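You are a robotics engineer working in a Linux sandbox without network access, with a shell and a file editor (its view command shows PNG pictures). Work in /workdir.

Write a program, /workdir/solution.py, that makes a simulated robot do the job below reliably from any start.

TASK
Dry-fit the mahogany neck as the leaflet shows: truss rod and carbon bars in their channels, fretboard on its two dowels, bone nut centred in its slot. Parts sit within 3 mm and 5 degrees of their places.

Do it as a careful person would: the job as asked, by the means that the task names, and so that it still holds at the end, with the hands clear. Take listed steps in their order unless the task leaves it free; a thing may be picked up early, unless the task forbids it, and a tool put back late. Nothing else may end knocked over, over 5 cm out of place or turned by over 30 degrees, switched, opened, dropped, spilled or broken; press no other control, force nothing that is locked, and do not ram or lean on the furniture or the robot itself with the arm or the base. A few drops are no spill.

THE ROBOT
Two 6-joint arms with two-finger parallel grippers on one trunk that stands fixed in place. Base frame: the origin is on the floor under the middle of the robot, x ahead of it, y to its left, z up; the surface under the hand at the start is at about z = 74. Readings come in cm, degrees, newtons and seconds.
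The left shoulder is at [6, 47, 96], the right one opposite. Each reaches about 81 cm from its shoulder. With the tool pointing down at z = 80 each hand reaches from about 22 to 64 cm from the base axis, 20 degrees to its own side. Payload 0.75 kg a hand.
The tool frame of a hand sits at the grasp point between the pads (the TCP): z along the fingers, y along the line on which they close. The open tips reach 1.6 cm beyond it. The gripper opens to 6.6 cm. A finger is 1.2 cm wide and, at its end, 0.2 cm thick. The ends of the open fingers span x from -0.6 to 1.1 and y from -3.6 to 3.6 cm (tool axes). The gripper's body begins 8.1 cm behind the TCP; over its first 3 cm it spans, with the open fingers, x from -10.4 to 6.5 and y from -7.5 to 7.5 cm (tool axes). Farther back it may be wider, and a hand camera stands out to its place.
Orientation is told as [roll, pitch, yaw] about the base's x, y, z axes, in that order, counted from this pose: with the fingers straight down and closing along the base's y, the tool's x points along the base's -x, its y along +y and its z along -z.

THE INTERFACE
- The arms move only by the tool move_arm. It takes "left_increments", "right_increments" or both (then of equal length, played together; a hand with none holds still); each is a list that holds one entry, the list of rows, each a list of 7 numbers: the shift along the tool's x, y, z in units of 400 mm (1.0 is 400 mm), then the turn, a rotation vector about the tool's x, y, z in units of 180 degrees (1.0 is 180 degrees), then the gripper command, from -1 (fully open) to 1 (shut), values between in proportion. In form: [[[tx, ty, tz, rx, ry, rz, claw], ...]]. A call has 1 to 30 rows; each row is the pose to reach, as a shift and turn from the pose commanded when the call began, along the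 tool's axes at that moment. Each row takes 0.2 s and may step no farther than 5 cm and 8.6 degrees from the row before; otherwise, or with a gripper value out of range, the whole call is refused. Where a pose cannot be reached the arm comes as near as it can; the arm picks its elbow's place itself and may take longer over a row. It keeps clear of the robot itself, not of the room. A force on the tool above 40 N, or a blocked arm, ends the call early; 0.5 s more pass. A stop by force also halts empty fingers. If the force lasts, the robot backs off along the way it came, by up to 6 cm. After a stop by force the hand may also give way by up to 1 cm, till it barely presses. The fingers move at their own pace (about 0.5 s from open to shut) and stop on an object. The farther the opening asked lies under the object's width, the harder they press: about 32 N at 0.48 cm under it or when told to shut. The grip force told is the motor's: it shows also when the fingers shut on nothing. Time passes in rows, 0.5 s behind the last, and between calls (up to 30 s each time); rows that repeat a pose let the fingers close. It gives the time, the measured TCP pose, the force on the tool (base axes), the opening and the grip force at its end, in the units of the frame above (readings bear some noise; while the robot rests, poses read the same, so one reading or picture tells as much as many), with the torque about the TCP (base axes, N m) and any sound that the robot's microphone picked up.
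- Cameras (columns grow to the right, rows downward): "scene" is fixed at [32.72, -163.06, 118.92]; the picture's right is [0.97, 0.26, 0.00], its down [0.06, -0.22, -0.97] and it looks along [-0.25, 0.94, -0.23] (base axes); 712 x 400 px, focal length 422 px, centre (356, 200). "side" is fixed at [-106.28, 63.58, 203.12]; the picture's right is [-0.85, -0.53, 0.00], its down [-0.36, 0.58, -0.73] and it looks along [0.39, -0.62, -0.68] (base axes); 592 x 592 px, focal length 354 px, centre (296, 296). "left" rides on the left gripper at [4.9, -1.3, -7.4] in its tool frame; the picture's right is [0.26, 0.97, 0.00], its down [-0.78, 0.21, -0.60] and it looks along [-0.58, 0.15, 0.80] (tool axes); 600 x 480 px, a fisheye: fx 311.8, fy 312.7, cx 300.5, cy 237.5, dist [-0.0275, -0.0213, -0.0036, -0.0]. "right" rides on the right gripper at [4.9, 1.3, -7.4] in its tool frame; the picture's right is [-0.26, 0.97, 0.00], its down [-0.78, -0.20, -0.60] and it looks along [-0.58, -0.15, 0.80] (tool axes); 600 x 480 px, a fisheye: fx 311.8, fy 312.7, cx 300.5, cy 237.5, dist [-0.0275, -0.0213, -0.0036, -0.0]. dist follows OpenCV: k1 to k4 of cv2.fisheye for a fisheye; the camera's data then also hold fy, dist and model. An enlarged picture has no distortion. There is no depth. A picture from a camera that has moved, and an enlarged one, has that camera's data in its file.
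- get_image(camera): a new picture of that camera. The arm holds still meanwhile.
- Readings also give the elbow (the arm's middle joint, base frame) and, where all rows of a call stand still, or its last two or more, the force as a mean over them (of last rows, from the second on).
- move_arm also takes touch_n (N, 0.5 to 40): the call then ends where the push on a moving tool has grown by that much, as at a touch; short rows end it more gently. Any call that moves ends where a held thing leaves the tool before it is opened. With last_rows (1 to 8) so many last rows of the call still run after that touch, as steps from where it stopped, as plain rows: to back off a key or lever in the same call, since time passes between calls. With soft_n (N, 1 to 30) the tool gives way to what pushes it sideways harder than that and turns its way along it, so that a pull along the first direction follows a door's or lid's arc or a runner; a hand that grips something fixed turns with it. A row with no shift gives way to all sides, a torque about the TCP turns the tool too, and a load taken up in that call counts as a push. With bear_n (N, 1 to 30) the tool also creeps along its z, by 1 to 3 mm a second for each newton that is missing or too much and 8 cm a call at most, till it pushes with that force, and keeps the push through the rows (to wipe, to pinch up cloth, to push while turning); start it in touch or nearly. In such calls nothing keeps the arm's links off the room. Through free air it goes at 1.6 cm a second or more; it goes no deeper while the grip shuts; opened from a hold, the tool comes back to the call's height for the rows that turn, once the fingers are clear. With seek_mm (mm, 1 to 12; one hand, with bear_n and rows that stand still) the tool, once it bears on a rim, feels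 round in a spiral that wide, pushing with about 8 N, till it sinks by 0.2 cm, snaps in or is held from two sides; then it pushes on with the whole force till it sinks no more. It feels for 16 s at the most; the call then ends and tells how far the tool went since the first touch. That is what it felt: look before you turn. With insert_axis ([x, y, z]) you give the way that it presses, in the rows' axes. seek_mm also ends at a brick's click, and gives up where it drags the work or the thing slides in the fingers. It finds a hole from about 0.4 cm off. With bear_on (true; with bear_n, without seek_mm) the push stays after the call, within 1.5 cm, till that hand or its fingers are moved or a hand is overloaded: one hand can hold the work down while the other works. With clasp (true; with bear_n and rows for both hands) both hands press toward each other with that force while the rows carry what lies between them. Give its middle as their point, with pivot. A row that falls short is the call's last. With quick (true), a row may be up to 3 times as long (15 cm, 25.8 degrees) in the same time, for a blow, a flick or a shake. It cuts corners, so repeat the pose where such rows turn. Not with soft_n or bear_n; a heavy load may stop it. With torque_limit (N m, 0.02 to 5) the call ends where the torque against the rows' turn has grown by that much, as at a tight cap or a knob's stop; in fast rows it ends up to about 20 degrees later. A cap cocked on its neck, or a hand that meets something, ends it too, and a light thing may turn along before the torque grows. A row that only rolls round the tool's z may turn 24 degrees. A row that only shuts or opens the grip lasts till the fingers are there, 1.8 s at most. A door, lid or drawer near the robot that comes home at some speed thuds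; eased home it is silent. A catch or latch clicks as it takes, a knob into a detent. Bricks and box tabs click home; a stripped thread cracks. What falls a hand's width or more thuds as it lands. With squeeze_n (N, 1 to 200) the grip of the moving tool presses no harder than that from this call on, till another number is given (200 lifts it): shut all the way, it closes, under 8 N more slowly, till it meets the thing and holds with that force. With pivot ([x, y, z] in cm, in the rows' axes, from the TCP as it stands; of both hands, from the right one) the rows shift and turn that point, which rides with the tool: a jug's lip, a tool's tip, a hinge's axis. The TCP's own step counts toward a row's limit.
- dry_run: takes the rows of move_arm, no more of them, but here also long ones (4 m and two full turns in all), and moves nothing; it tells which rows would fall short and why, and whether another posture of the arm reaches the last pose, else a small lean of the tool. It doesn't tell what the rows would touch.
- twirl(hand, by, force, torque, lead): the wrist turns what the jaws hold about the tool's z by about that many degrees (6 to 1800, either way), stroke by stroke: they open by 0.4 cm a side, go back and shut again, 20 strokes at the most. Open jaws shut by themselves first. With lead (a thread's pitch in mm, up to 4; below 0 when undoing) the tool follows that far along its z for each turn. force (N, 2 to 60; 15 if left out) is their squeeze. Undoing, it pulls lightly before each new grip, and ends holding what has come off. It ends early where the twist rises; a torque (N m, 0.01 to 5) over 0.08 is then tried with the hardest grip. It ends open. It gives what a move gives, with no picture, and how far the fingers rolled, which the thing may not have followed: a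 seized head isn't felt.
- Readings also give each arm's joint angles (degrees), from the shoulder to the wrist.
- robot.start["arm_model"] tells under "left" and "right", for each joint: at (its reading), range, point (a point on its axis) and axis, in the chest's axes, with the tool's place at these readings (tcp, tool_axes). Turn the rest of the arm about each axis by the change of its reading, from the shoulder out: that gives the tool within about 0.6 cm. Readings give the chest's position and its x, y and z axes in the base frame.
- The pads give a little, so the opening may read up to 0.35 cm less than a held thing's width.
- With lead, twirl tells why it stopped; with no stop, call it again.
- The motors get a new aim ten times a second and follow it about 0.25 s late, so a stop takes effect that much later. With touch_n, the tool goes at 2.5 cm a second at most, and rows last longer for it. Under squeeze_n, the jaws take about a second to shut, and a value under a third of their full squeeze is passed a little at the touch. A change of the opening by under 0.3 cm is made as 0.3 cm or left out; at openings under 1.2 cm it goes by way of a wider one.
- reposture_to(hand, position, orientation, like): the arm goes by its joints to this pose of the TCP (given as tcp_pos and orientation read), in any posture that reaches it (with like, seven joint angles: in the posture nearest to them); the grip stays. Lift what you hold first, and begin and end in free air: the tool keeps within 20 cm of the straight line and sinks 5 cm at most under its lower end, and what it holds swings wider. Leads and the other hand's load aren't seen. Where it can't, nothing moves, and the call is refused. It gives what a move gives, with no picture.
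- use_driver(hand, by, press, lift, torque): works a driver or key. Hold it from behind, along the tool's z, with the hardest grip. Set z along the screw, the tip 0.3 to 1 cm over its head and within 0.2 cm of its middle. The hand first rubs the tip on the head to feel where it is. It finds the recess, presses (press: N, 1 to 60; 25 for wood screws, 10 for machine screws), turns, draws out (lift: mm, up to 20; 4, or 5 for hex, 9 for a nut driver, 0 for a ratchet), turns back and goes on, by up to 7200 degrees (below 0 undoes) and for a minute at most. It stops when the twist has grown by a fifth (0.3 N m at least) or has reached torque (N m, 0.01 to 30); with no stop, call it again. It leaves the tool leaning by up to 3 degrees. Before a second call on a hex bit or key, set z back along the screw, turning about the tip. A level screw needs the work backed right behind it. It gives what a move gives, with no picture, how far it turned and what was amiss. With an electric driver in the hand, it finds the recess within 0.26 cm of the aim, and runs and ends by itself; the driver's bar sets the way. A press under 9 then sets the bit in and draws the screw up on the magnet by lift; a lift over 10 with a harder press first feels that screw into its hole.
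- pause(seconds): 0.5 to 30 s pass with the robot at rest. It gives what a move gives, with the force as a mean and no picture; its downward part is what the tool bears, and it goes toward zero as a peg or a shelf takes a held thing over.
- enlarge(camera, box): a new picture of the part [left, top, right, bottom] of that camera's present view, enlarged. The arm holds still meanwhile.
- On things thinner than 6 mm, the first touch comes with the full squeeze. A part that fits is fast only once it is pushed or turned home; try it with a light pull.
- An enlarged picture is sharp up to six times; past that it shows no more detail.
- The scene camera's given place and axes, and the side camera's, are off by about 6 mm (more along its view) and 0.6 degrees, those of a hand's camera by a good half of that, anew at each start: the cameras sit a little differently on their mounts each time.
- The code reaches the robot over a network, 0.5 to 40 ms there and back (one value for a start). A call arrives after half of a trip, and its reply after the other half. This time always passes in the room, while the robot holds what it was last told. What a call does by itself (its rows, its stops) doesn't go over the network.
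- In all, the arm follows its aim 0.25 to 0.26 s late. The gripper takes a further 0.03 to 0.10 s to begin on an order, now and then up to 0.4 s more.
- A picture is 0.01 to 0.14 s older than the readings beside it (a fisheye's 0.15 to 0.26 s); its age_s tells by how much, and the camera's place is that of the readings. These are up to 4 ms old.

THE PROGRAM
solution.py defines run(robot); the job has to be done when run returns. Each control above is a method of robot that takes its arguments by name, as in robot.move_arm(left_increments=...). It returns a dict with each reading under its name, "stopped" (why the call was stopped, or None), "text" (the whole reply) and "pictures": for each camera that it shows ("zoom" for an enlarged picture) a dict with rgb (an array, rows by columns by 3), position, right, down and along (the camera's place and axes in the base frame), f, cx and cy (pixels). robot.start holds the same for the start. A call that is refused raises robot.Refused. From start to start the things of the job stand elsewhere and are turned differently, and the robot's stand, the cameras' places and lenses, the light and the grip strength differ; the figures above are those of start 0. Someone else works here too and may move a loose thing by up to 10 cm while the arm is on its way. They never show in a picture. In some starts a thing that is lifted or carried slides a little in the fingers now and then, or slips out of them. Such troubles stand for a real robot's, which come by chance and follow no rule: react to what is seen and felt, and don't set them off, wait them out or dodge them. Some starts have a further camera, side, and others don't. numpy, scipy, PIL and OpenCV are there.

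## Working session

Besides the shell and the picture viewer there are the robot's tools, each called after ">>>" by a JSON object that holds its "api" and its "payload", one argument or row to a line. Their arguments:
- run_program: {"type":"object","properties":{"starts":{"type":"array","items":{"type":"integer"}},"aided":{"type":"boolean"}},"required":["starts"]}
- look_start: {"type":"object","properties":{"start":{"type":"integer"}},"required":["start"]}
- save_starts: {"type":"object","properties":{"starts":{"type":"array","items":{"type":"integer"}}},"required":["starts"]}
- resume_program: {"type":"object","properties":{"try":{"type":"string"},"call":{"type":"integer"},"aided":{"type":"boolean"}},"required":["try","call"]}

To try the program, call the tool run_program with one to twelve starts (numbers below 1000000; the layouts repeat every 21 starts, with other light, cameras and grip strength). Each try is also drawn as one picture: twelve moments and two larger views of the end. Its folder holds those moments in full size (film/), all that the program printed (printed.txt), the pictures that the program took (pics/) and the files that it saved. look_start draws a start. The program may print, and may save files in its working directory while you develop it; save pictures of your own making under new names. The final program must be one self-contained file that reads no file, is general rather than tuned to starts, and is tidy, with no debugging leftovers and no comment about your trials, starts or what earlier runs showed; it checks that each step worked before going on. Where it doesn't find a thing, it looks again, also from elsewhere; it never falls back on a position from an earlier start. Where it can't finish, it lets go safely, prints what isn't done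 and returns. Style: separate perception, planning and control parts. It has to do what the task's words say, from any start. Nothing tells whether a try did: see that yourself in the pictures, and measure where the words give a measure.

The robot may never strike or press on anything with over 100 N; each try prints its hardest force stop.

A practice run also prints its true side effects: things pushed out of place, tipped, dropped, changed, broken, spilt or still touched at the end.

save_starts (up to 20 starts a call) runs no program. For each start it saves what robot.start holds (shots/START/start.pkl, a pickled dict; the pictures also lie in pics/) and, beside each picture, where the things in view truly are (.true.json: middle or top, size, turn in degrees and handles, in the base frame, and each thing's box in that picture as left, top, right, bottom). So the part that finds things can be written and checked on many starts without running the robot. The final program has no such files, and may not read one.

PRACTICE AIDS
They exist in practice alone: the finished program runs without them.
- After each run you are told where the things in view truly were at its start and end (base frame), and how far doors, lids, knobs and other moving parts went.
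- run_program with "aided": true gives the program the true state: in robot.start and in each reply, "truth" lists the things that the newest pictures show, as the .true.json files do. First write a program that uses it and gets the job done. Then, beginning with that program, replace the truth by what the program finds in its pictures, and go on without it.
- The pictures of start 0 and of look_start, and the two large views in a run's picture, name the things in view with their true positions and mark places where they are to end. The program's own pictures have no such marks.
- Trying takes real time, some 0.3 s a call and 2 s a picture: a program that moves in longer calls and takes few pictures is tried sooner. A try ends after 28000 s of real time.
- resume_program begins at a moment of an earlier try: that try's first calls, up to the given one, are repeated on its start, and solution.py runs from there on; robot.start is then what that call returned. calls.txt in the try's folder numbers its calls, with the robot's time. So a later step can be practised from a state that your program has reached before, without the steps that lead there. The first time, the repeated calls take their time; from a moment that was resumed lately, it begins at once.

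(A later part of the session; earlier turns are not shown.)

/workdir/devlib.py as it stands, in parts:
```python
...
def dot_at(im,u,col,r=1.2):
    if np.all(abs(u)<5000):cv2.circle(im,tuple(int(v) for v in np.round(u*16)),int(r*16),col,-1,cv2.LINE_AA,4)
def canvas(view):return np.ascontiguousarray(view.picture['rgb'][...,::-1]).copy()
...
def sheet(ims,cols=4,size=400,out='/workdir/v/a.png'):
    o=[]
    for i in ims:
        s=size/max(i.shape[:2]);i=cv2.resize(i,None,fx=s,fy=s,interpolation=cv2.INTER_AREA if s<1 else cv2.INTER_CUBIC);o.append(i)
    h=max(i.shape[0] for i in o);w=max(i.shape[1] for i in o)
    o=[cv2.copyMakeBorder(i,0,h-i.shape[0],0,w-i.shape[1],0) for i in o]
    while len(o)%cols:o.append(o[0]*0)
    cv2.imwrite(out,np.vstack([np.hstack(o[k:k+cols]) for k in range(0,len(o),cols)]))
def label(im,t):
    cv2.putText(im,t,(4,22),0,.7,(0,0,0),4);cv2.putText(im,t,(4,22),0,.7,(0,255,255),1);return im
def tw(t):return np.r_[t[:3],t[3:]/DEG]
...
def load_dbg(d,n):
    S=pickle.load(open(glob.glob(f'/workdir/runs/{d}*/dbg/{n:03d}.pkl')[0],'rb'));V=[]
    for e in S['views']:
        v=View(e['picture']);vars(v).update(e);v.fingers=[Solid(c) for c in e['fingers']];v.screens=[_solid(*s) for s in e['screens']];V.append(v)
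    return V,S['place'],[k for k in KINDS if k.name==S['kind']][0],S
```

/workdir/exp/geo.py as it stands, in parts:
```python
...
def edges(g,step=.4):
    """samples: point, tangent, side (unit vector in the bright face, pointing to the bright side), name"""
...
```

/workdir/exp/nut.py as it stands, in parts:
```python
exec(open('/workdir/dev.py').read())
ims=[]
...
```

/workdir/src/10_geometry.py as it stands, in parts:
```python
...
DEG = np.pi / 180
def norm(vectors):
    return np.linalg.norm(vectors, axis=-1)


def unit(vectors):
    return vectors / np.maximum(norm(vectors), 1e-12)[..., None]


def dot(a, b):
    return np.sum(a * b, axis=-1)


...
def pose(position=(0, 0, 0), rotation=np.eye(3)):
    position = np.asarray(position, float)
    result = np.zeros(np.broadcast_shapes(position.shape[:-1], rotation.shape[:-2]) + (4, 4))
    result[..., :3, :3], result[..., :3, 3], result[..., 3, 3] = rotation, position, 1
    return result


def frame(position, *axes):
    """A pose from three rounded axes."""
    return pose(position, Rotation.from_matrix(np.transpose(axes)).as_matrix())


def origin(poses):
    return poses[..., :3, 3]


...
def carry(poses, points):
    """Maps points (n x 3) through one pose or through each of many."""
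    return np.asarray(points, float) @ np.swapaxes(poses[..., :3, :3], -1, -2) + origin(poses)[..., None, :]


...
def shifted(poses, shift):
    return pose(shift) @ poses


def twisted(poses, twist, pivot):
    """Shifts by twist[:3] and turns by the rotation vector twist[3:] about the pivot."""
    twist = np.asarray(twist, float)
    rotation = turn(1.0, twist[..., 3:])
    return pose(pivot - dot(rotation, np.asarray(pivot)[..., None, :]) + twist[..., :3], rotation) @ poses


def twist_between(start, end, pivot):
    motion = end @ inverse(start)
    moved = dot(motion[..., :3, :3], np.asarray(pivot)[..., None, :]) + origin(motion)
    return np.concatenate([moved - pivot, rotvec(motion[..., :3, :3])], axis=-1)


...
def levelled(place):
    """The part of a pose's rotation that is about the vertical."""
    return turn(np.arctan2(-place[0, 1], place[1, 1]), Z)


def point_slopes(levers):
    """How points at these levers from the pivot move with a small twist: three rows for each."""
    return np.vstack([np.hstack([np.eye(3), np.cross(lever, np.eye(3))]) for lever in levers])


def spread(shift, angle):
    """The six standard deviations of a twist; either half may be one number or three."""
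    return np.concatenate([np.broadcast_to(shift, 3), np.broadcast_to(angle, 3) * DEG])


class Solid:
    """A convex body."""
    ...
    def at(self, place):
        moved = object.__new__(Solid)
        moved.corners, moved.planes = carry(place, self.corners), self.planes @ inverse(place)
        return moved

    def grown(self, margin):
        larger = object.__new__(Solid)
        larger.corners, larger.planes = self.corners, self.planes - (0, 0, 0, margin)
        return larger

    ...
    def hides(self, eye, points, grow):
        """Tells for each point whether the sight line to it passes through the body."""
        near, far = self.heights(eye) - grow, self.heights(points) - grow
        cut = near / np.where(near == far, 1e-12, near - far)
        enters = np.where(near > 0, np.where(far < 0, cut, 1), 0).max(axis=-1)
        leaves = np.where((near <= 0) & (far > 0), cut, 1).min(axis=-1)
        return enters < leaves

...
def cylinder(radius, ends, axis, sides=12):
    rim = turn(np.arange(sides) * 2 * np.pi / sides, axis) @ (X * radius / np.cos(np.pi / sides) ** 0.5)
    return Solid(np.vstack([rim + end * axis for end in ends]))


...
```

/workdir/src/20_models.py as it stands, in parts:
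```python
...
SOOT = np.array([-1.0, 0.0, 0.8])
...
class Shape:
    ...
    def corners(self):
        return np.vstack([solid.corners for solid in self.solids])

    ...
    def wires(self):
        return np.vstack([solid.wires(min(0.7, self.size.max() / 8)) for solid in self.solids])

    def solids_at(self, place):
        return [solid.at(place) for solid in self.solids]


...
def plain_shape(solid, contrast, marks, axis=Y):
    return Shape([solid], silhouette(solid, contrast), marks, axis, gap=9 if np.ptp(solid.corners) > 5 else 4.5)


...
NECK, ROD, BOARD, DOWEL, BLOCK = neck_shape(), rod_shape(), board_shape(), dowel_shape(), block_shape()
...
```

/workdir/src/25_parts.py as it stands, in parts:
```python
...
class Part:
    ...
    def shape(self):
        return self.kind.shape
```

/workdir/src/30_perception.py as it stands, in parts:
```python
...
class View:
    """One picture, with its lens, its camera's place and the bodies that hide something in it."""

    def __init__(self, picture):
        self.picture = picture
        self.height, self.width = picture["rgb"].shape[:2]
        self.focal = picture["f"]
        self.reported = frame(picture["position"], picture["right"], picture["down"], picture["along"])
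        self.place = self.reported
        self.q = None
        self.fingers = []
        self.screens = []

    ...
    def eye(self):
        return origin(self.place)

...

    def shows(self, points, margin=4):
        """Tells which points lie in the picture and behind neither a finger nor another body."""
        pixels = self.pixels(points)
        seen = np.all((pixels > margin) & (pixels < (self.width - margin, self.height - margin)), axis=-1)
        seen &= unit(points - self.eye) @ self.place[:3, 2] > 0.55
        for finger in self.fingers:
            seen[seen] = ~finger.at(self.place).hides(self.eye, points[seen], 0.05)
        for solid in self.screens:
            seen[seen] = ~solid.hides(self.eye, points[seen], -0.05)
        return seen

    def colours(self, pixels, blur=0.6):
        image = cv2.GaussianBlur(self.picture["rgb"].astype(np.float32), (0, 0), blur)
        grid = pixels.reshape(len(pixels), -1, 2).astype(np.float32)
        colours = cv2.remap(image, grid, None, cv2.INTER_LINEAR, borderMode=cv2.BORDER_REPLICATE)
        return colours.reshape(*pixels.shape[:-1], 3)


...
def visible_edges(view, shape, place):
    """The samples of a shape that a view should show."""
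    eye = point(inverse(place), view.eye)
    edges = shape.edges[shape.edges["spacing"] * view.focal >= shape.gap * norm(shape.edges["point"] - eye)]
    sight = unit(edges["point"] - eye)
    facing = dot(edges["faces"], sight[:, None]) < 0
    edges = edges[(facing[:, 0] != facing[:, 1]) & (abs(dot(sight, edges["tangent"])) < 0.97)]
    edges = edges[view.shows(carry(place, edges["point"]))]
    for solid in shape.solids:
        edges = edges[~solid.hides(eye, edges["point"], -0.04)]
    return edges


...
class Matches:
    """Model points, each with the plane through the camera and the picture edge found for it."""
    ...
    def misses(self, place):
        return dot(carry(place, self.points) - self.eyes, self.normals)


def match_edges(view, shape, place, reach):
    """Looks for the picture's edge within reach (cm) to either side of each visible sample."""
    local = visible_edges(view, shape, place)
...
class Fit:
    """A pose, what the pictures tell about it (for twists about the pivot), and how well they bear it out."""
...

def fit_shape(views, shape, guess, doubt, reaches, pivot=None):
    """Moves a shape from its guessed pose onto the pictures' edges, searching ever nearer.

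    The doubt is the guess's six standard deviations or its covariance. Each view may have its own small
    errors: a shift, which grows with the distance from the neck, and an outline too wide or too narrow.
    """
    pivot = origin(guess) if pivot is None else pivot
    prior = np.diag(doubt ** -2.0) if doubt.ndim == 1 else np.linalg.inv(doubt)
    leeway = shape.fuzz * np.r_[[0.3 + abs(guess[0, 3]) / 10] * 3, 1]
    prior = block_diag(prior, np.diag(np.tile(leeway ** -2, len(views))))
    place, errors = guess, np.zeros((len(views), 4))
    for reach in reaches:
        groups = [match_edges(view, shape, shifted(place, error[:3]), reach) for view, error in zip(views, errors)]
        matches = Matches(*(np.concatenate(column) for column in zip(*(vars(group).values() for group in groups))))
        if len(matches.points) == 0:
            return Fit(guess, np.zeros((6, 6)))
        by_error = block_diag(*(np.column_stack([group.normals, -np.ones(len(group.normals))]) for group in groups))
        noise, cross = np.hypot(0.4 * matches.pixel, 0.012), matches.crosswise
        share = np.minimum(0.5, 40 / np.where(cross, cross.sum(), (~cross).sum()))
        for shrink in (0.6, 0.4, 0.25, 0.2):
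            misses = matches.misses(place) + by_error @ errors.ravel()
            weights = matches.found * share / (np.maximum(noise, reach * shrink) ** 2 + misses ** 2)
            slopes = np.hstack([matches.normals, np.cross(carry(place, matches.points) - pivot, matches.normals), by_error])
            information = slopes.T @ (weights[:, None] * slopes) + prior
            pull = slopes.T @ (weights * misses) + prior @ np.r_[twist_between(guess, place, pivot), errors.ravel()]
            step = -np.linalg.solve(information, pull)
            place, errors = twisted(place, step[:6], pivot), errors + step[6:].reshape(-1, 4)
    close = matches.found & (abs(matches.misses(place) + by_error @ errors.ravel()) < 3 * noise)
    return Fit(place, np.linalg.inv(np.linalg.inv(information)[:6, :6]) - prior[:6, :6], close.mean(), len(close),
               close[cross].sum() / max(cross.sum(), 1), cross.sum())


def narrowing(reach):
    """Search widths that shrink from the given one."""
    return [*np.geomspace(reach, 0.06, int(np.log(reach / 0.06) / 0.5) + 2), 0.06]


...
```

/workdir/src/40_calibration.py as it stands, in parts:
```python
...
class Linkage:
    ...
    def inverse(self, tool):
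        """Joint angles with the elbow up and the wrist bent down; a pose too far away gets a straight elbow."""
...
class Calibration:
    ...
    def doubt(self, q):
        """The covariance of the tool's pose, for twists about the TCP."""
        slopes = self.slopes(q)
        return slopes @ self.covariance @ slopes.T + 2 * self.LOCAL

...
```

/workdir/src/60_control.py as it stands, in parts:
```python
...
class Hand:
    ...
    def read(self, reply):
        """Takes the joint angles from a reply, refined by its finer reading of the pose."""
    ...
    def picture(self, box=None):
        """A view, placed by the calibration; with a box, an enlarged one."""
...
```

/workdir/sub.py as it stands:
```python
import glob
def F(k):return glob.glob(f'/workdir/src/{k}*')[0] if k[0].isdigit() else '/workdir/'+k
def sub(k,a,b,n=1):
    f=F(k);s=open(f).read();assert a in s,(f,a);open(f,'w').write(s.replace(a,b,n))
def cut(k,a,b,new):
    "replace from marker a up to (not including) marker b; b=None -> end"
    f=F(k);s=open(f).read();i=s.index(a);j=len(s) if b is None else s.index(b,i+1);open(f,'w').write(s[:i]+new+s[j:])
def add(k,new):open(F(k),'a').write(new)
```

View /workdir/v/a.png

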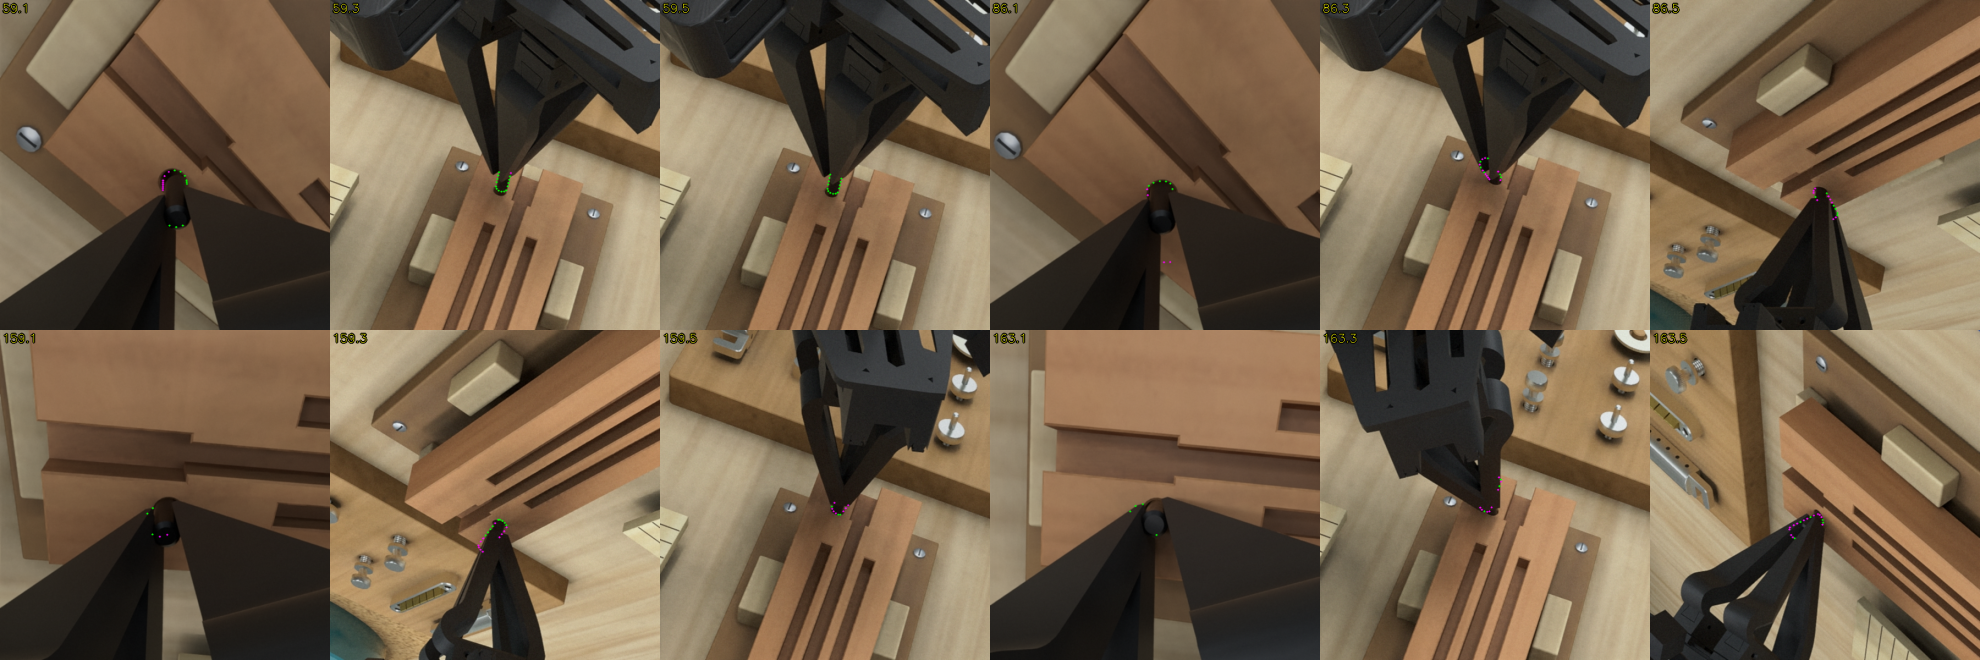

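```bash
cd /workdir; cat > /tmp/e.py <<'EOF'
import sys;sys.path.insert(0,'/workdir')
from sub import *
sub('30','''    """One picture, with its lens, its camera's place and the bodies that hide something in it."""''','''    """One picture, with its lens, its camera's place and the bodies that hide something in it.

    Its doubt is the covariance of that place, for twists about the frame's origin. The fingers are in the camera's frame.
    """''')
sub('30','''        self.q = None
        self.fingers''','''        self.doubt = np.zeros((6, 6))
        self.q = None
        self.fingers''')
cut('30','    def shows(self','    def colours(','''    def shows(self, points, margin=4, beyond=0.0):
        """Tells which points lie in the picture and behind no body, with no finger up to so far beyond them."""
        pixels, sight = self.pixels(points), unit(points - self.eye)
        seen = np.all((pixels > margin) & (pixels < (self.width - margin, self.height - margin)), axis=-1)
        seen &= sight @ self.place[:3, 2] > 0.55
        for finger in self.fingers:
            seen[seen] = ~finger.at(self.place).hides(self.eye, (points + beyond * sight)[seen], 0.04)
        for solid in self.screens:
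            seen[seen] = ~solid.hides(self.eye, points[seen], -0.05)
        return seen

''')
sub('30',"edges = edges[view.shows(carry(place, edges[\"point\"]))]","edges = edges[view.shows(carry(place, edges[\"point\"]), beyond=4)]")
cut('30','def fit_shape(','def narrowing(','''def fit_shape(views, shape, guess, doubt, reaches, pivot=None):
    """Moves a shape from its guessed pose onto the pictures' edges, searching ever nearer.

    The doubt is the guess's six standard deviations or its covariance. Each view may have its own small
    errors: a twist, and an outline too wide or too narrow.
    """
    pivot = origin(guess) if pivot is None else pivot
    least = np.diag(spread(shape.fuzz * (0.3 + abs(guess[0, 3]) / 10), 0.001) ** 2)
    prior = block_diag(np.diag(doubt ** -2.0) if doubt.ndim == 1 else np.linalg.inv(doubt),
                       *(block_diag(np.linalg.inv(repivoted(view.doubt, pivot) + least), shape.fuzz ** -2) for view in views))
    place, errors = guess, np.zeros((len(views), 7))
    for reach in reaches:
        groups = [match_edges(view, shape, twisted(place, error[:6], pivot), reach) for view, error in zip(views, errors)]
        matches = Matches(*(np.concatenate(column) for column in zip(*(vars(group).values() for group in groups))))
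        if len(matches.points) == 0:
            return Fit(guess, np.zeros((6, 6)))
        by_error = block_diag(*(np.column_stack([group.slopes(place, pivot), -np.ones(len(group.points))]) for group in groups))
        noise, cross = np.hypot(0.4 * matches.pixel, 0.012), matches.crosswise
        share = np.minimum(0.5, 40 / np.where(cross, cross.sum(), (~cross).sum()))
        for shrink in (0.6, 0.4, 0.25, 0.2):
            misses = matches.misses(place) + by_error @ errors.ravel()
            weights = matches.found * share / (np.maximum(noise, reach * shrink) ** 2 + misses ** 2)
            slopes = np.hstack([matches.slopes(place, pivot), by_error])
            information = slopes.T @ (weights[:, None] * slopes) + prior
            pull = slopes.T @ (weights * misses) + prior @ np.r_[twist_between(guess, place, pivot), errors.ravel()]
            step = -np.linalg.solve(information, pull)
            place, errors = twisted(place, step[:6], pivot), errors + step[6:].reshape(-1, 7)
    close = matches.found & (abs(matches.misses(place) + by_error @ errors.ravel()) < 3 * noise)
    return Fit(place, np.linalg.inv(np.linalg.inv(information)[:6, :6]) - prior[:6, :6], close.mean(), len(close),
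               close[cross].sum() / max(cross.sum(), 1), cross.sum())


''')
sub('30','''        return dot(carry(place, self.points) - self.eyes, self.normals)
''','''        return dot(carry(place, self.points) - self.eyes, self.normals)

    def slopes(self, place, pivot):
        return np.hstack([self.normals, np.cross(carry(place, self.points) - pivot, self.normals)])
''')
sub('10','''def spread(shift''','''def repivoted(covariance, shift):
    """The covariance of a twist, when its pivot is shifted."""
    change = np.vstack([point_slopes([shift]), np.eye(6)[3:]])
    return change @ covariance @ change.T


def spread(shift''')
EOF
python3 /tmp/e.py; cat dev.py; cat > exp/infl.py <<'EOF'
exec(open('/workdir/dev.py').read())
def _pp(p):return '(%.2f %.2f %.2f) y%.2f p%.2f r%.2f'%(*origin(p),np.arctan2(-p[0,1],p[1,1])/DEG,np.arcsin(p[2,1].clip(-1,1))/DEG,np.arcsin(-p[2,0].clip(-1,1))/DEG)
run=sys.argv[1]
for n in map(int,sys.argv[2:]):
    V,p,k,S=load_dbg(run,n);G=[]
    for v in V:
        if v.picture.get('model')=='fisheye':G.append([])
        G[-1].append(v)
    I=[]
    for g in G:
        keep=[v.screens for v in g]
        for v in g:v.screens=[s.grown(.06) for s in v.screens if not(abs(s.corners[:,0]).max()<5.1 and s.corners[:,2].min()<1 and s.corners[:,2].max()<3.2)]+[s.grown(.06) for s in k.shape.solids_at(p)]
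        f=fit_shape(g,NECK,np.eye(4),spread(.2,.4),narrowing(.15),g[0].eye)
        for v,s in zip(g,keep):v.screens=s
        I.append(f.information)
        fb=fit_shape(g,k.shape,p,k.doubt,narrowing(.5))
        C=repivoted(np.linalg.inv(f.information+np.diag(spread(3,6)**-2)),origin(p)-g[0].eye)
        print('   look',g[0].eye.round(0),'n %d/%d'%(f.count,f.cross_count),'sd',tw(np.sqrt(np.diag(C))),'alone',_pp(fb.place),'%.2f'%fb.quality)
    for inf in(0,4,16,64):
        for g,i in zip(G,I):
            for v in g:v.doubt=repivoted(np.linalg.inv(i/inf+np.diag(spread(.15,.3)**-2)),-g[0].eye) if inf else np.zeros((6,6))
        f=fit_shape(V,k.shape,p,k.doubt,narrowing(.5))
        print(n,inf,_pp(f.place),'q %.2f/%d'%(f.quality,f.count))
EOF
python3 exp/infl.py 024_start3 168 148 118; python3 exp/infl.py 024_start13 235 265
```

```text
# offline helpers: exec(open('dev.py').read())
import glob,pickle,time,sys,json,os
for _f in sorted(glob.glob('/workdir/src/*.py')):exec(compile(open(_f).read(),_f,'exec'))
exec(open('/workdir/devlib.py').read())
def _pp(p):return '(%.2f %.2f %.2f) y%.1f p%.1f r%.1f'%(*origin(p),np.arctan2(-p[0,1],p[1,1])/DEG,np.arcsin(p[2,1].clip(-1,1))/DEG,np.arcsin(-p[2,0].clip(-1,1))/DEG) if p is not None else 'None'
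   look [ 1. -2. 16.] n 247/18 sd [0.01  0.038 0.013 0.051 0.11  0.025] alone (0.03 -8.33 3.44) y0.06 p-0.12 r0.08 0.96
   look [-19.  17.  20.] n 348/60 sd [0.021 0.006 0.021 0.056 0.119 0.056] alone (-0.05 -8.52 3.45) y0.16 p0.09 r-0.31 0.88
   look [ 0. 25. 19.] n 347/108 sd [0.009 0.013 0.014 0.03  0.134 0.014] alone (0.06 -8.44 3.45) y0.09 p0.19 r0.32 0.94
168 0 (0.04 -8.34 3.45) y0.07 p-0.09 r0.17 q 0.78/2583
168 4 (0.04 -8.50 3.41) y0.08 p0.01 r0.14 q 0.91/2578
168 16 (0.04 -8.52 3.40) y0.07 p0.01 r0.04 q 0.93/2576
168 64 (0.03 -8.52 3.40) y0.07 p0.01 r-0.01 q 0.93/2577
   look [ 1. -3. 12.] n 149/15 sd [0.018 0.052 0.013 0.048 0.219 0.024] alone (-0.07 -8.20 3.46) y0.05 p-0.05 r-0.14 0.96
   look [-19.  18.  20.] n 298/60 sd [0.02  0.006 0.02  0.054 0.133 0.051] alone (-0.15 -8.38 3.43) y0.18 p0.04 r-0.09 0.86
   look [ 0. 25. 19.] n 314/108 sd [0.01  0.014 0.013 0.031 0.107 0.022] alone (-0.12 -8.36 3.40) y0.08 p0.15 r0.15 0.93
148 0 (-0.10 -8.24 3.42) y0.12 p-0.09 r-0.34 q 0.81/2416
148 4 (-0.10 -8.37 3.40) y0.13 p-0.01 r-0.14 q 0.92/2415
148 16 (-0.10 -8.38 3.40) y0.14 p0.00 r-0.11 q 0.93/2411
148 64 (-0.10 -8.38 3.41) y0.14 p0.01 r-0.09 q 0.93/2413
   look [ 1. -3. 13.] n 138/11 sd [0.014 0.07  0.013 0.063 0.148 0.026] alone (0.06 -8.50 3.74) y0.17 p-0.62 r-0.65 0.96
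   look [-3. 21. 29.] n 319/86 sd [0.018 0.006 0.038 0.094 0.147 0.045] alone (-0.01 -8.51 3.72) y0.08 p-0.52 r-0.19 0.92
   look [-0. 31. 12.] n 428/134 sd [0.012 0.031 0.011 0.047 0.138 0.02 ] alone (0.04 -8.61 3.72) y0.27 p-0.68 r-0.37 0.92
118 0 (0.05 -8.50 3.74) y0.25 p-0.62 r-0.54 q 0.93/2319
118 4 (0.04 -8.52 3.73) y0.24 p-0.62 r-0.51 q 0.93/2320
118 16 (0.04 -8.53 3.73) y0.24 p-0.63 r-0.51 q 0.93/2320
118 64 (0.04 -8.53 3.72) y0.24 p-0.64 r-0.51 q 0.93/2320
   look [ 1. -7. 14.] n 102/3 sd [0.071 0.129 0.02  0.072 0.847 0.031] alone (0.06 -8.49 3.95) y-0.32 p0.59 r0.64 0.98
   look [ 5. 19. 22.] n 298/73 sd [0.011 0.006 0.02  0.046 0.191 0.019] alone (0.11 -8.47 3.93) y-0.26 p0.31 r0.52 0.87
   look [-14.  10.  25.] n 288/53 sd [0.039 0.013 0.084 0.18  0.151 0.085] alone (0.20 -8.49 3.94) y0.18 p0.82 r0.63 0.90
235 0 (0.09 -8.48 3.95) y-0.35 p0.42 r0.48 q 0.90/1458
235 4 (0.10 -8.46 3.95) y-0.33 p0.42 r0.50 q 0.90/1459
235 16 (0.09 -8.45 3.95) y-0.33 p0.42 r0.51 q 0.91/1459
235 64 (0.09 -8.46 3.95) y-0.33 p0.41 r0.54 q 0.91/1458
   look [ 1. -6. 13.] n 155/10 sd [0.025 0.052 0.013 0.053 0.286 0.022] alone (0.01 -8.40 4.00) y-0.02 p0.07 r-0.65 0.96
   look [ 5. 19. 22.] n 334/53 sd [0.012 0.006 0.019 0.048 0.189 0.02 ] alone (0.10 -8.60 3.94) y0.01 p0.10 r-0.23 0.88
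   look [-14.  10.  25.] n 256/54 sd [0.028 0.008 0.053 0.112 0.123 0.06 ] alone (0.16 -8.62 3.94) y0.35 p0.33 r-0.40 0.88
265 0 (0.03 -8.40 4.00) y-0.09 p0.06 r-0.54 q 0.80/1855
265 4 (0.06 -8.57 3.96) y-0.07 p0.09 r-0.36 q 0.90/1848
265 16 (0.05 -8.59 3.95) y-0.07 p0.10 r-0.42 q 0.92/1848
265 64 (0.05 -8.58 3.96) y-0.08 p0.07 r-0.46 q 0.92/1849
```

```bash
cd /workdir; cat > exp/dow.py <<'EOF'
exec(open('/workdir/dev.py').read())
import re
for run in sys.argv[1:]:
  for l in open(f'/workdir/runs/{run}/out.txt'):
    m=re.match(r'\[ *(\d+) .*measure dowel sup (\S+) .* w (\S+) T\[(.*?)\] y\S+ t(\d+)',l)
    if not m or float(m[3])>.6:continue
    n=int(m[1]);T=np.array(m[4].split(),float)
    V,p,k,S=load_dbg(run,n)
    for v in V:v.fingers=v.fingers+[s.at(inverse(v.place)) for s in v.screens[:4]]
    g=pose(T+np.random.randn(3)*.05,levelled(p))
    out=[]
    for sd in(4,1.2):
        f=fit_shape(V,DOWEL,g,spread(.15,sd),narrowing(.4))
        out.append('%s tilt %.1f q%.2f/%d'%((origin(f.place)-T).round(2),np.arccos(f.place[2,2].clip(-1,1))/DEG,f.quality,f.count))
    print(run[-2:],n,'z',T[2],'t',m[5],'was',m[2],'|',' | '.join(out))
EOF
python3 exp/dow.py 024_start3 024_start13 024_start10
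```

```text
t3 55 z 5.4 t 1 was 0.79/94 | [0.04 0.05 0.01] tilt 3.0 q0.83/86 | [0.04 0.05 0.01] tilt 0.4 q0.74/87
t3 59 z 4.3 t 5 was 0.86/101 | [-0.04  0.08 -0.01] tilt 1.2 q0.95/79 | [-0.03  0.08 -0.02] tilt 0.6 q0.96/78
t3 64 z 3.4 t 5 was 0.80/40 | [-0.09  0.07 -0.12] tilt 1.7 q0.95/19 | [-0.09  0.03 -0.13] tilt 0.2 q1.00/27
t3 82 z 5.4 t 0 was 0.72/89 | [-0.02  0.06  0.11] tilt 0.7 q0.77/84 | [-0.02  0.06  0.1 ] tilt 0.3 q0.76/84
t3 86 z 4.0 t 1 was 0.96/98 | [0.07 0.01 0.05] tilt 1.1 q0.94/87 | [0.07 0.02 0.05] tilt 0.4 q0.92/87
t3 91 z 3.1 t 1 was 0.74/19 | [ 0.04  0.09 -0.  ] tilt 0.7 q0.82/11 | [ 0.04  0.09 -0.  ] tilt 0.1 q0.82/11
13 55 z 5.6 t 0 was 0.77/87 | [-0.   -0.01  0.04] tilt 2.0 q0.83/71 | [ 0.02 -0.01  0.04] tilt 0.3 q0.77/69
13 59 z 4.2 t 2 was 0.67/83 | [-0.03  0.02  0.11] tilt 1.8 q0.72/69 | [-0.02  0.01  0.1 ] tilt 0.8 q0.79/68
13 64 z 3.7 t 2 was 0.72/40 | [-0.04  0.01 -0.01] tilt 1.9 q0.93/27 | [-0.03  0.01 -0.04] tilt 0.5 q0.94/31
13 150 z 5.1 t 0 was 0.73/94 | [-0.11 -0.01  0.08] tilt 2.0 q0.86/77 | [-0.1  -0.    0.09] tilt 0.6 q0.89/74
13 154 z 4.0 t 1 was 0.74/77 | [-0.02  0.07  0.1 ] tilt 1.5 q0.75/68 | [-0.03  0.06  0.09] tilt 0.3 q0.75/68
13 159 z 3.7 t 1 was 0.90/41 | [-0.07  0.07 -0.11] tilt 2.1 q0.97/32 | [-0.08  0.07 -0.06] tilt 0.3 q0.93/30
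13 199 z 5.5 t 0 was 0.73/84 | [-0.1   0.02  0.08] tilt 3.4 q0.76/71 | [-0.07  0.03  0.08] tilt 0.7 q0.68/72
13 203 z 4.2 t 3 was 0.78/64 | [-0.04  0.04  0.03] tilt 1.0 q0.77/57 | [-0.04  0.03  0.03] tilt 0.5 q0.79/57
13 208 z 3.3 t 3 was 0.77/30 | [-0.02  0.02  0.02] tilt 2.3 q0.91/11 | [ 0.01  0.04 -0.01] tilt 0.3 q0.82/11
10 55 z 5.2 t 1 was 0.80/65 | [-0.01 -0.01  0.1 ] tilt 3.4 q0.75/56 | [-0.01  0.03  0.1 ] tilt 0.2 q0.72/57
10 59 z 4.2 t 2 was 0.78/73 | [-0.05 -0.03 -0.06] tilt 4.6 q0.85/62 | [-0.03 -0.07 -0.05] tilt 0.9 q0.71/63
10 64 z 4.0 t 2 was 0.65/68 | [0.02 0.04 0.03] tilt 1.5 q0.56/55 | [0.03 0.04 0.03] tilt 0.2 q0.64/55
10 70 z 4.0 t 2 was 0.59/74 | [ 0.03 -0.05  0.03] tilt 1.9 q0.62/63 | [ 0.04 -0.06  0.04] tilt 0.5 q0.66/62
10 75 z 4.0 t 1 was 0.88/68 | [ 0.01 -0.02  0.02] tilt 1.9 q0.91/57 | [ 0.02 -0.02  0.01] tilt 0.5 q0.88/58
10 81 z 4.3 t 2 was 0.72/71 | [ 0.   -0.04 -0.01] tilt 2.3 q0.74/65 | [ 0.   -0.04  0.01] tilt 0.3 q0.73/62
10 86 z 3.6 t 3 was 0.55/67 | [-0.09 -0.09  0.02] tilt 3.3 q0.85/13 | [-0.09 -0.11  0.05] tilt 0.3 q0.58/12
10 92 z 4.0 t 18 was 0.88/76 | [0.09 0.05 0.08] tilt 5.7 q0.81/68 | [0.12 0.09 0.09] tilt 0.5 q0.69/68
10 96 z 4.2 t 5 was 0.78/86 | [-0.    0.1   0.09] tilt 1.2 q0.83/71 | [-0.    0.1   0.09] tilt 0.5 q0.83/70
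10 101 z 3.6 t 5 was 0.82/38 | [-0.    0.09  0.11] tilt 2.5 q0.95/22 | [-0.01  0.08  0.13] tilt 0.6 q0.93/29
10 159 z 5.2 t 2 was 0.56/57 | [ 0.17 -0.09  0.19] tilt 0.6 q0.38/48 | [ 0.18 -0.05  0.22] tilt 0.2 q0.39/56
10 163 z 4.2 t 8 was 0.55/60 | [-0.11  0.11 -0.21] tilt 1.8 q0.22/60 | [-0.1   0.11 -0.22] tilt 0.3 q0.20/56
10 168 z 5.2 t 13 was 0.45/47 | [ 0.11 -0.13 -0.17] tilt 2.3 q0.32/60 | [ 0.05 -0.08 -0.14] tilt 0.1 q0.31/61
10 175 z 2.8 t 30 was 0.44/120 | [0.05 0.07 0.03] tilt 4.8 q0.25/36 | [0.02 0.04 0.06] tilt 0.4 q0.32/31
10 180 z 2.5 t 30 was 0.38/94 | [0.01 0.05 0.14] tilt 0.6 q0.05/61 | [-0.03  0.03  0.07] tilt 0.0 q0.10/63
10 185 z 1.4 t 31 was 0.51/55 | [-0.02 -0.01  0.  ] tilt 0.0 q0.00/38 | [-0.02 -0.01  0.  ] tilt 0.0 q0.00/38
```

```bash
cd /workdir; cat > exp/dow2.py <<'EOF'
exec(open('/workdir/dev.py').read())
ims=[]
for a in sys.argv[1:]:
    run,n=a.split(':');V,p,k,S=load_dbg(run,int(n))
    for v in V:
        if len(v.fingers)<5:v.fingers=v.fingers+[s.at(inverse(v.place)) for s in v.screens[:4]]
    f=fit_shape(V,k.shape,pose(origin(p),levelled(p)),spread(.15,1.2),narrowing(.4));p=f.place
    for v in V:
        if v.picture.get('model')=='fisheye':continue
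        c=v.pixels(origin(p));h=1.6*v.focal/norm(v.eye-origin(p));s=200/h
        M=np.array([[s,0,200-s*c[0]],[0,s,200-s*c[1]]])
        im=cv2.warpAffine((255*(canvas(v)/255.)**.6).astype(np.uint8),M,(400,400),flags=cv2.INTER_CUBIC)
        m=match_edges(v,k.shape,p,.06)
        if len(m.points):
            ok=m.found&(abs(m.misses(p))<3*np.hypot(.4*m.pixel,.012))
            for u,o in zip(v.pixels(carry(p,m.points)),ok):dot_at(im,(u-c)*s+200,(0,255,0) if o else(255,0,255),2)
        for fg in v.fingers:
            for u in v.pixels(fg.at(v.place).wires(.1)):dot_at(im,(u-c)*s+200,(0,255,255),.6)
        ims.append(label(im,'%s q%.2f'%(n,f.quality)))
sheet(ims,6,330)
EOF
python3 exp/dow2.py 024_start10:55 024_start10:64 024_start13:59 024_start13:199 024_start10:159 024_start3:82
```

```text
(no output)
```

View /workdir/v/a.png

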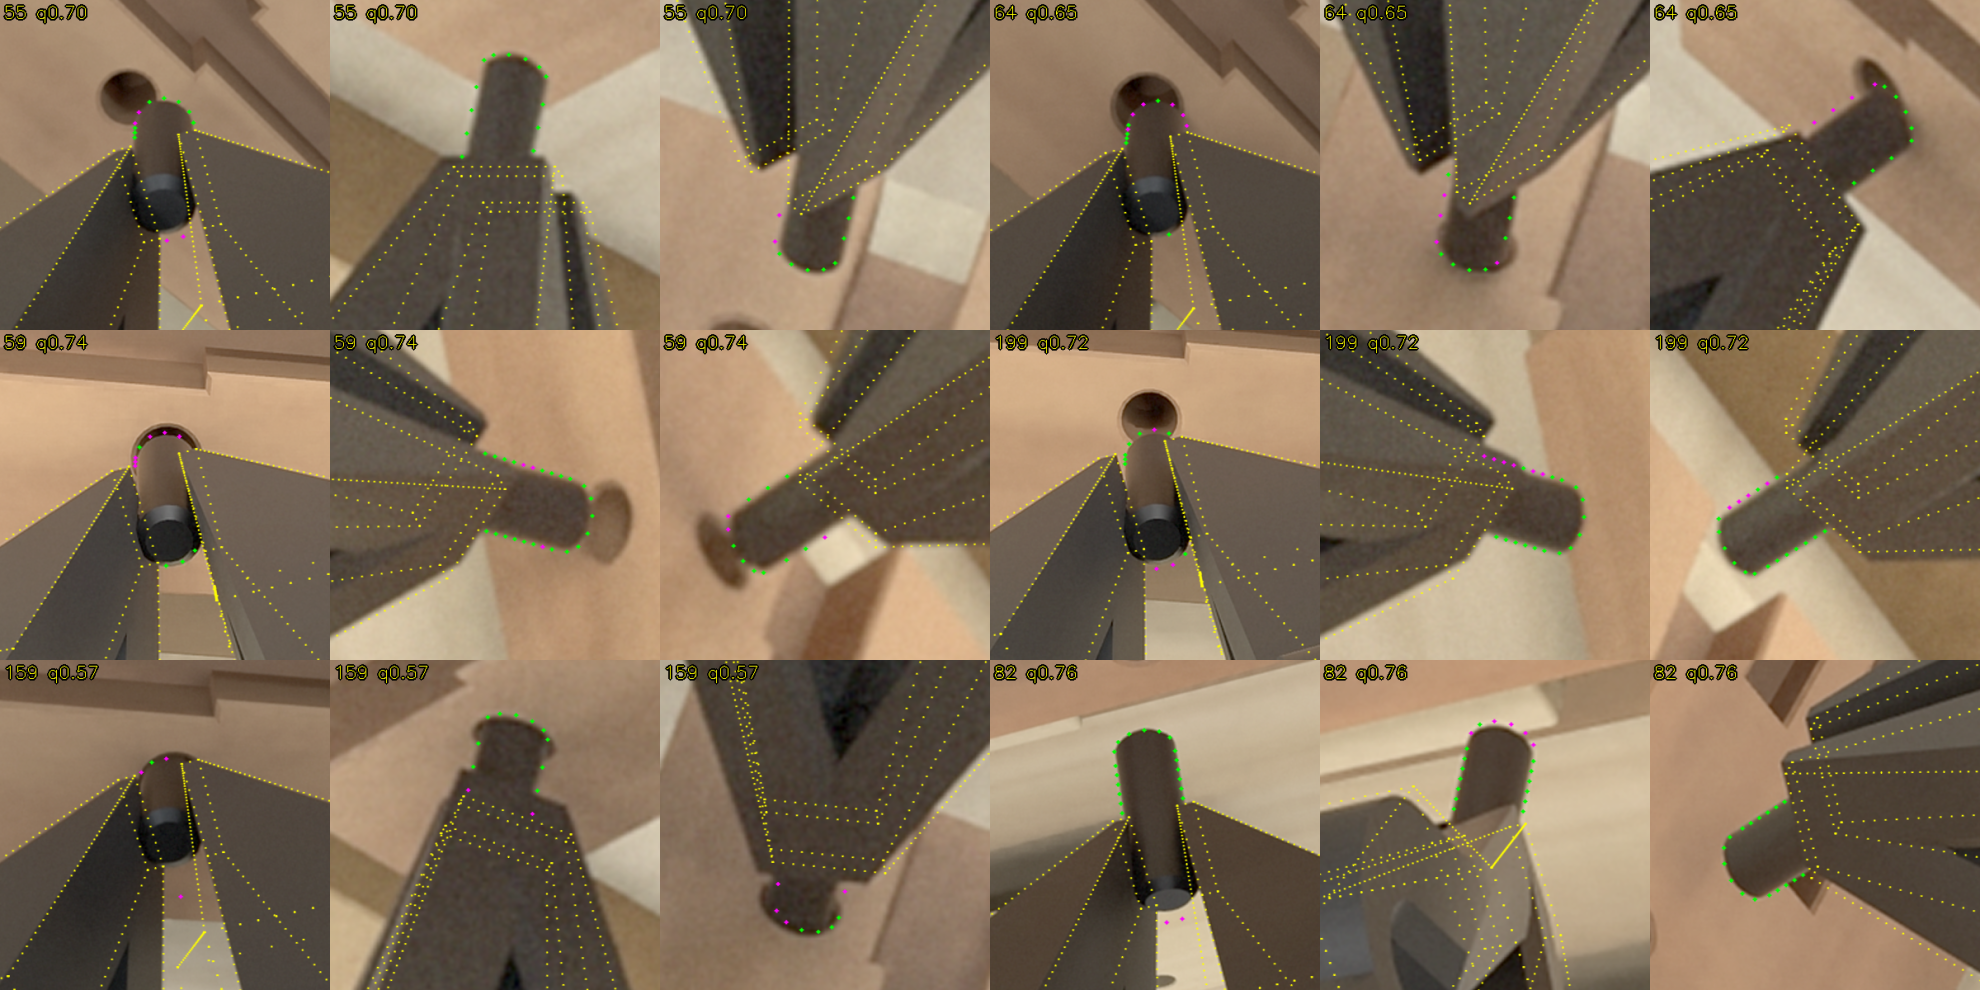

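```bash
cd /workdir; cat > exp/dow3.py <<'EOF'
exec(open('/workdir/dev.py').read())
D=[]
for run,ns in(('024_start3',(50,55,59,77,82,86)),('024_start13',(50,55,59,145,150,199,203)),('024_start10',(50,55,75,81))):
    for n in ns:
        V,p,k,S=load_dbg(run,n)
        for v in V:v.fingers=v.fingers+[s.at(inverse(v.place)) for s in v.screens[:4]]
        D.append((V,p))
for dr,dl in((0,0),(.05,.05),(.06,.1),(.075,.075),(.075,.135),(.09,.09),(.09,.16),(.06,.15)):
    body=Solid(np.vstack([cylinder(.3,(-.9+dl,.9-dl),Z).corners,cylinder(.3-dr,(-.9,.9),Z).corners])) if dr else cylinder(.3,(-.9,.9),Z)
    sh=plain_shape(body,SOOT,None,Z);F=[fit_shape(V,sh,pose(origin(p),levelled(p)),spread(.15,4),narrowing(.4)) for V,p in D]
    print(dr,dl,'q %.3f'%np.mean([f.quality for f in F]),'n',np.mean([f.count for f in F]).round(),'tilt',np.array([np.arccos(f.place[2,2].clip(-1,1))/DEG for f in F]).round(1))
EOF
time python3 exp/dow3.py
```

```text
0 0 q 0.813 n 100.0 tilt [0.3 3.  1.5 0.3 1.  1.2 0.3 1.9 1.8 0.1 1.6 3.5 0.8 0.  3.2 1.9 2.1]
0.05 0.05 q 0.828 n 103.0 tilt [0.6 0.6 4.2 0.4 2.2 1.2 0.4 1.1 0.9 0.6 1.2 2.5 1.8 0.4 1.4 2.  1.9]
0.06 0.1 q 0.834 n 93.0 tilt [0.7 1.7 5.6 0.6 1.7 0.9 0.5 0.5 0.8 0.6 0.5 1.2 2.3 0.3 0.6 2.3 3.2]
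0.075 0.075 q 0.835 n 103.0 tilt [0.5 2.3 6.4 0.5 0.8 1.7 0.6 0.3 0.4 0.2 0.3 1.8 2.4 0.1 0.8 1.9 3.7]
0.075 0.135 q 0.820 n 93.0 tilt [0.6 2.5 7.1 0.9 0.7 1.2 0.7 1.3 1.3 0.4 0.3 1.1 2.9 0.2 0.9 3.1 3. ]
0.09 0.09 q 0.837 n 104.0 tilt [0.4 3.2 7.6 0.4 0.3 1.5 0.7 0.2 0.9 0.1 0.6 1.2 2.8 0.3 0.4 2.  3.5]
0.09 0.16 q 0.824 n 91.0 tilt [0.8 3.3 8.6 0.9 0.4 1.1 0.8 1.9 1.8 0.2 0.3 1.2 3.9 0.4 1.7 3.7 4.4]
0.06 0.15 q 0.823 n 93.0 tilt [0.7 1.8 6.  0.8 1.4 0.8 0.5 0.7 0.9 0.7 0.2 1.1 2.8 0.3 1.  2.6 3.1]
real	0m22.618s
user	0m18.447s
sys	0m4.315s
```

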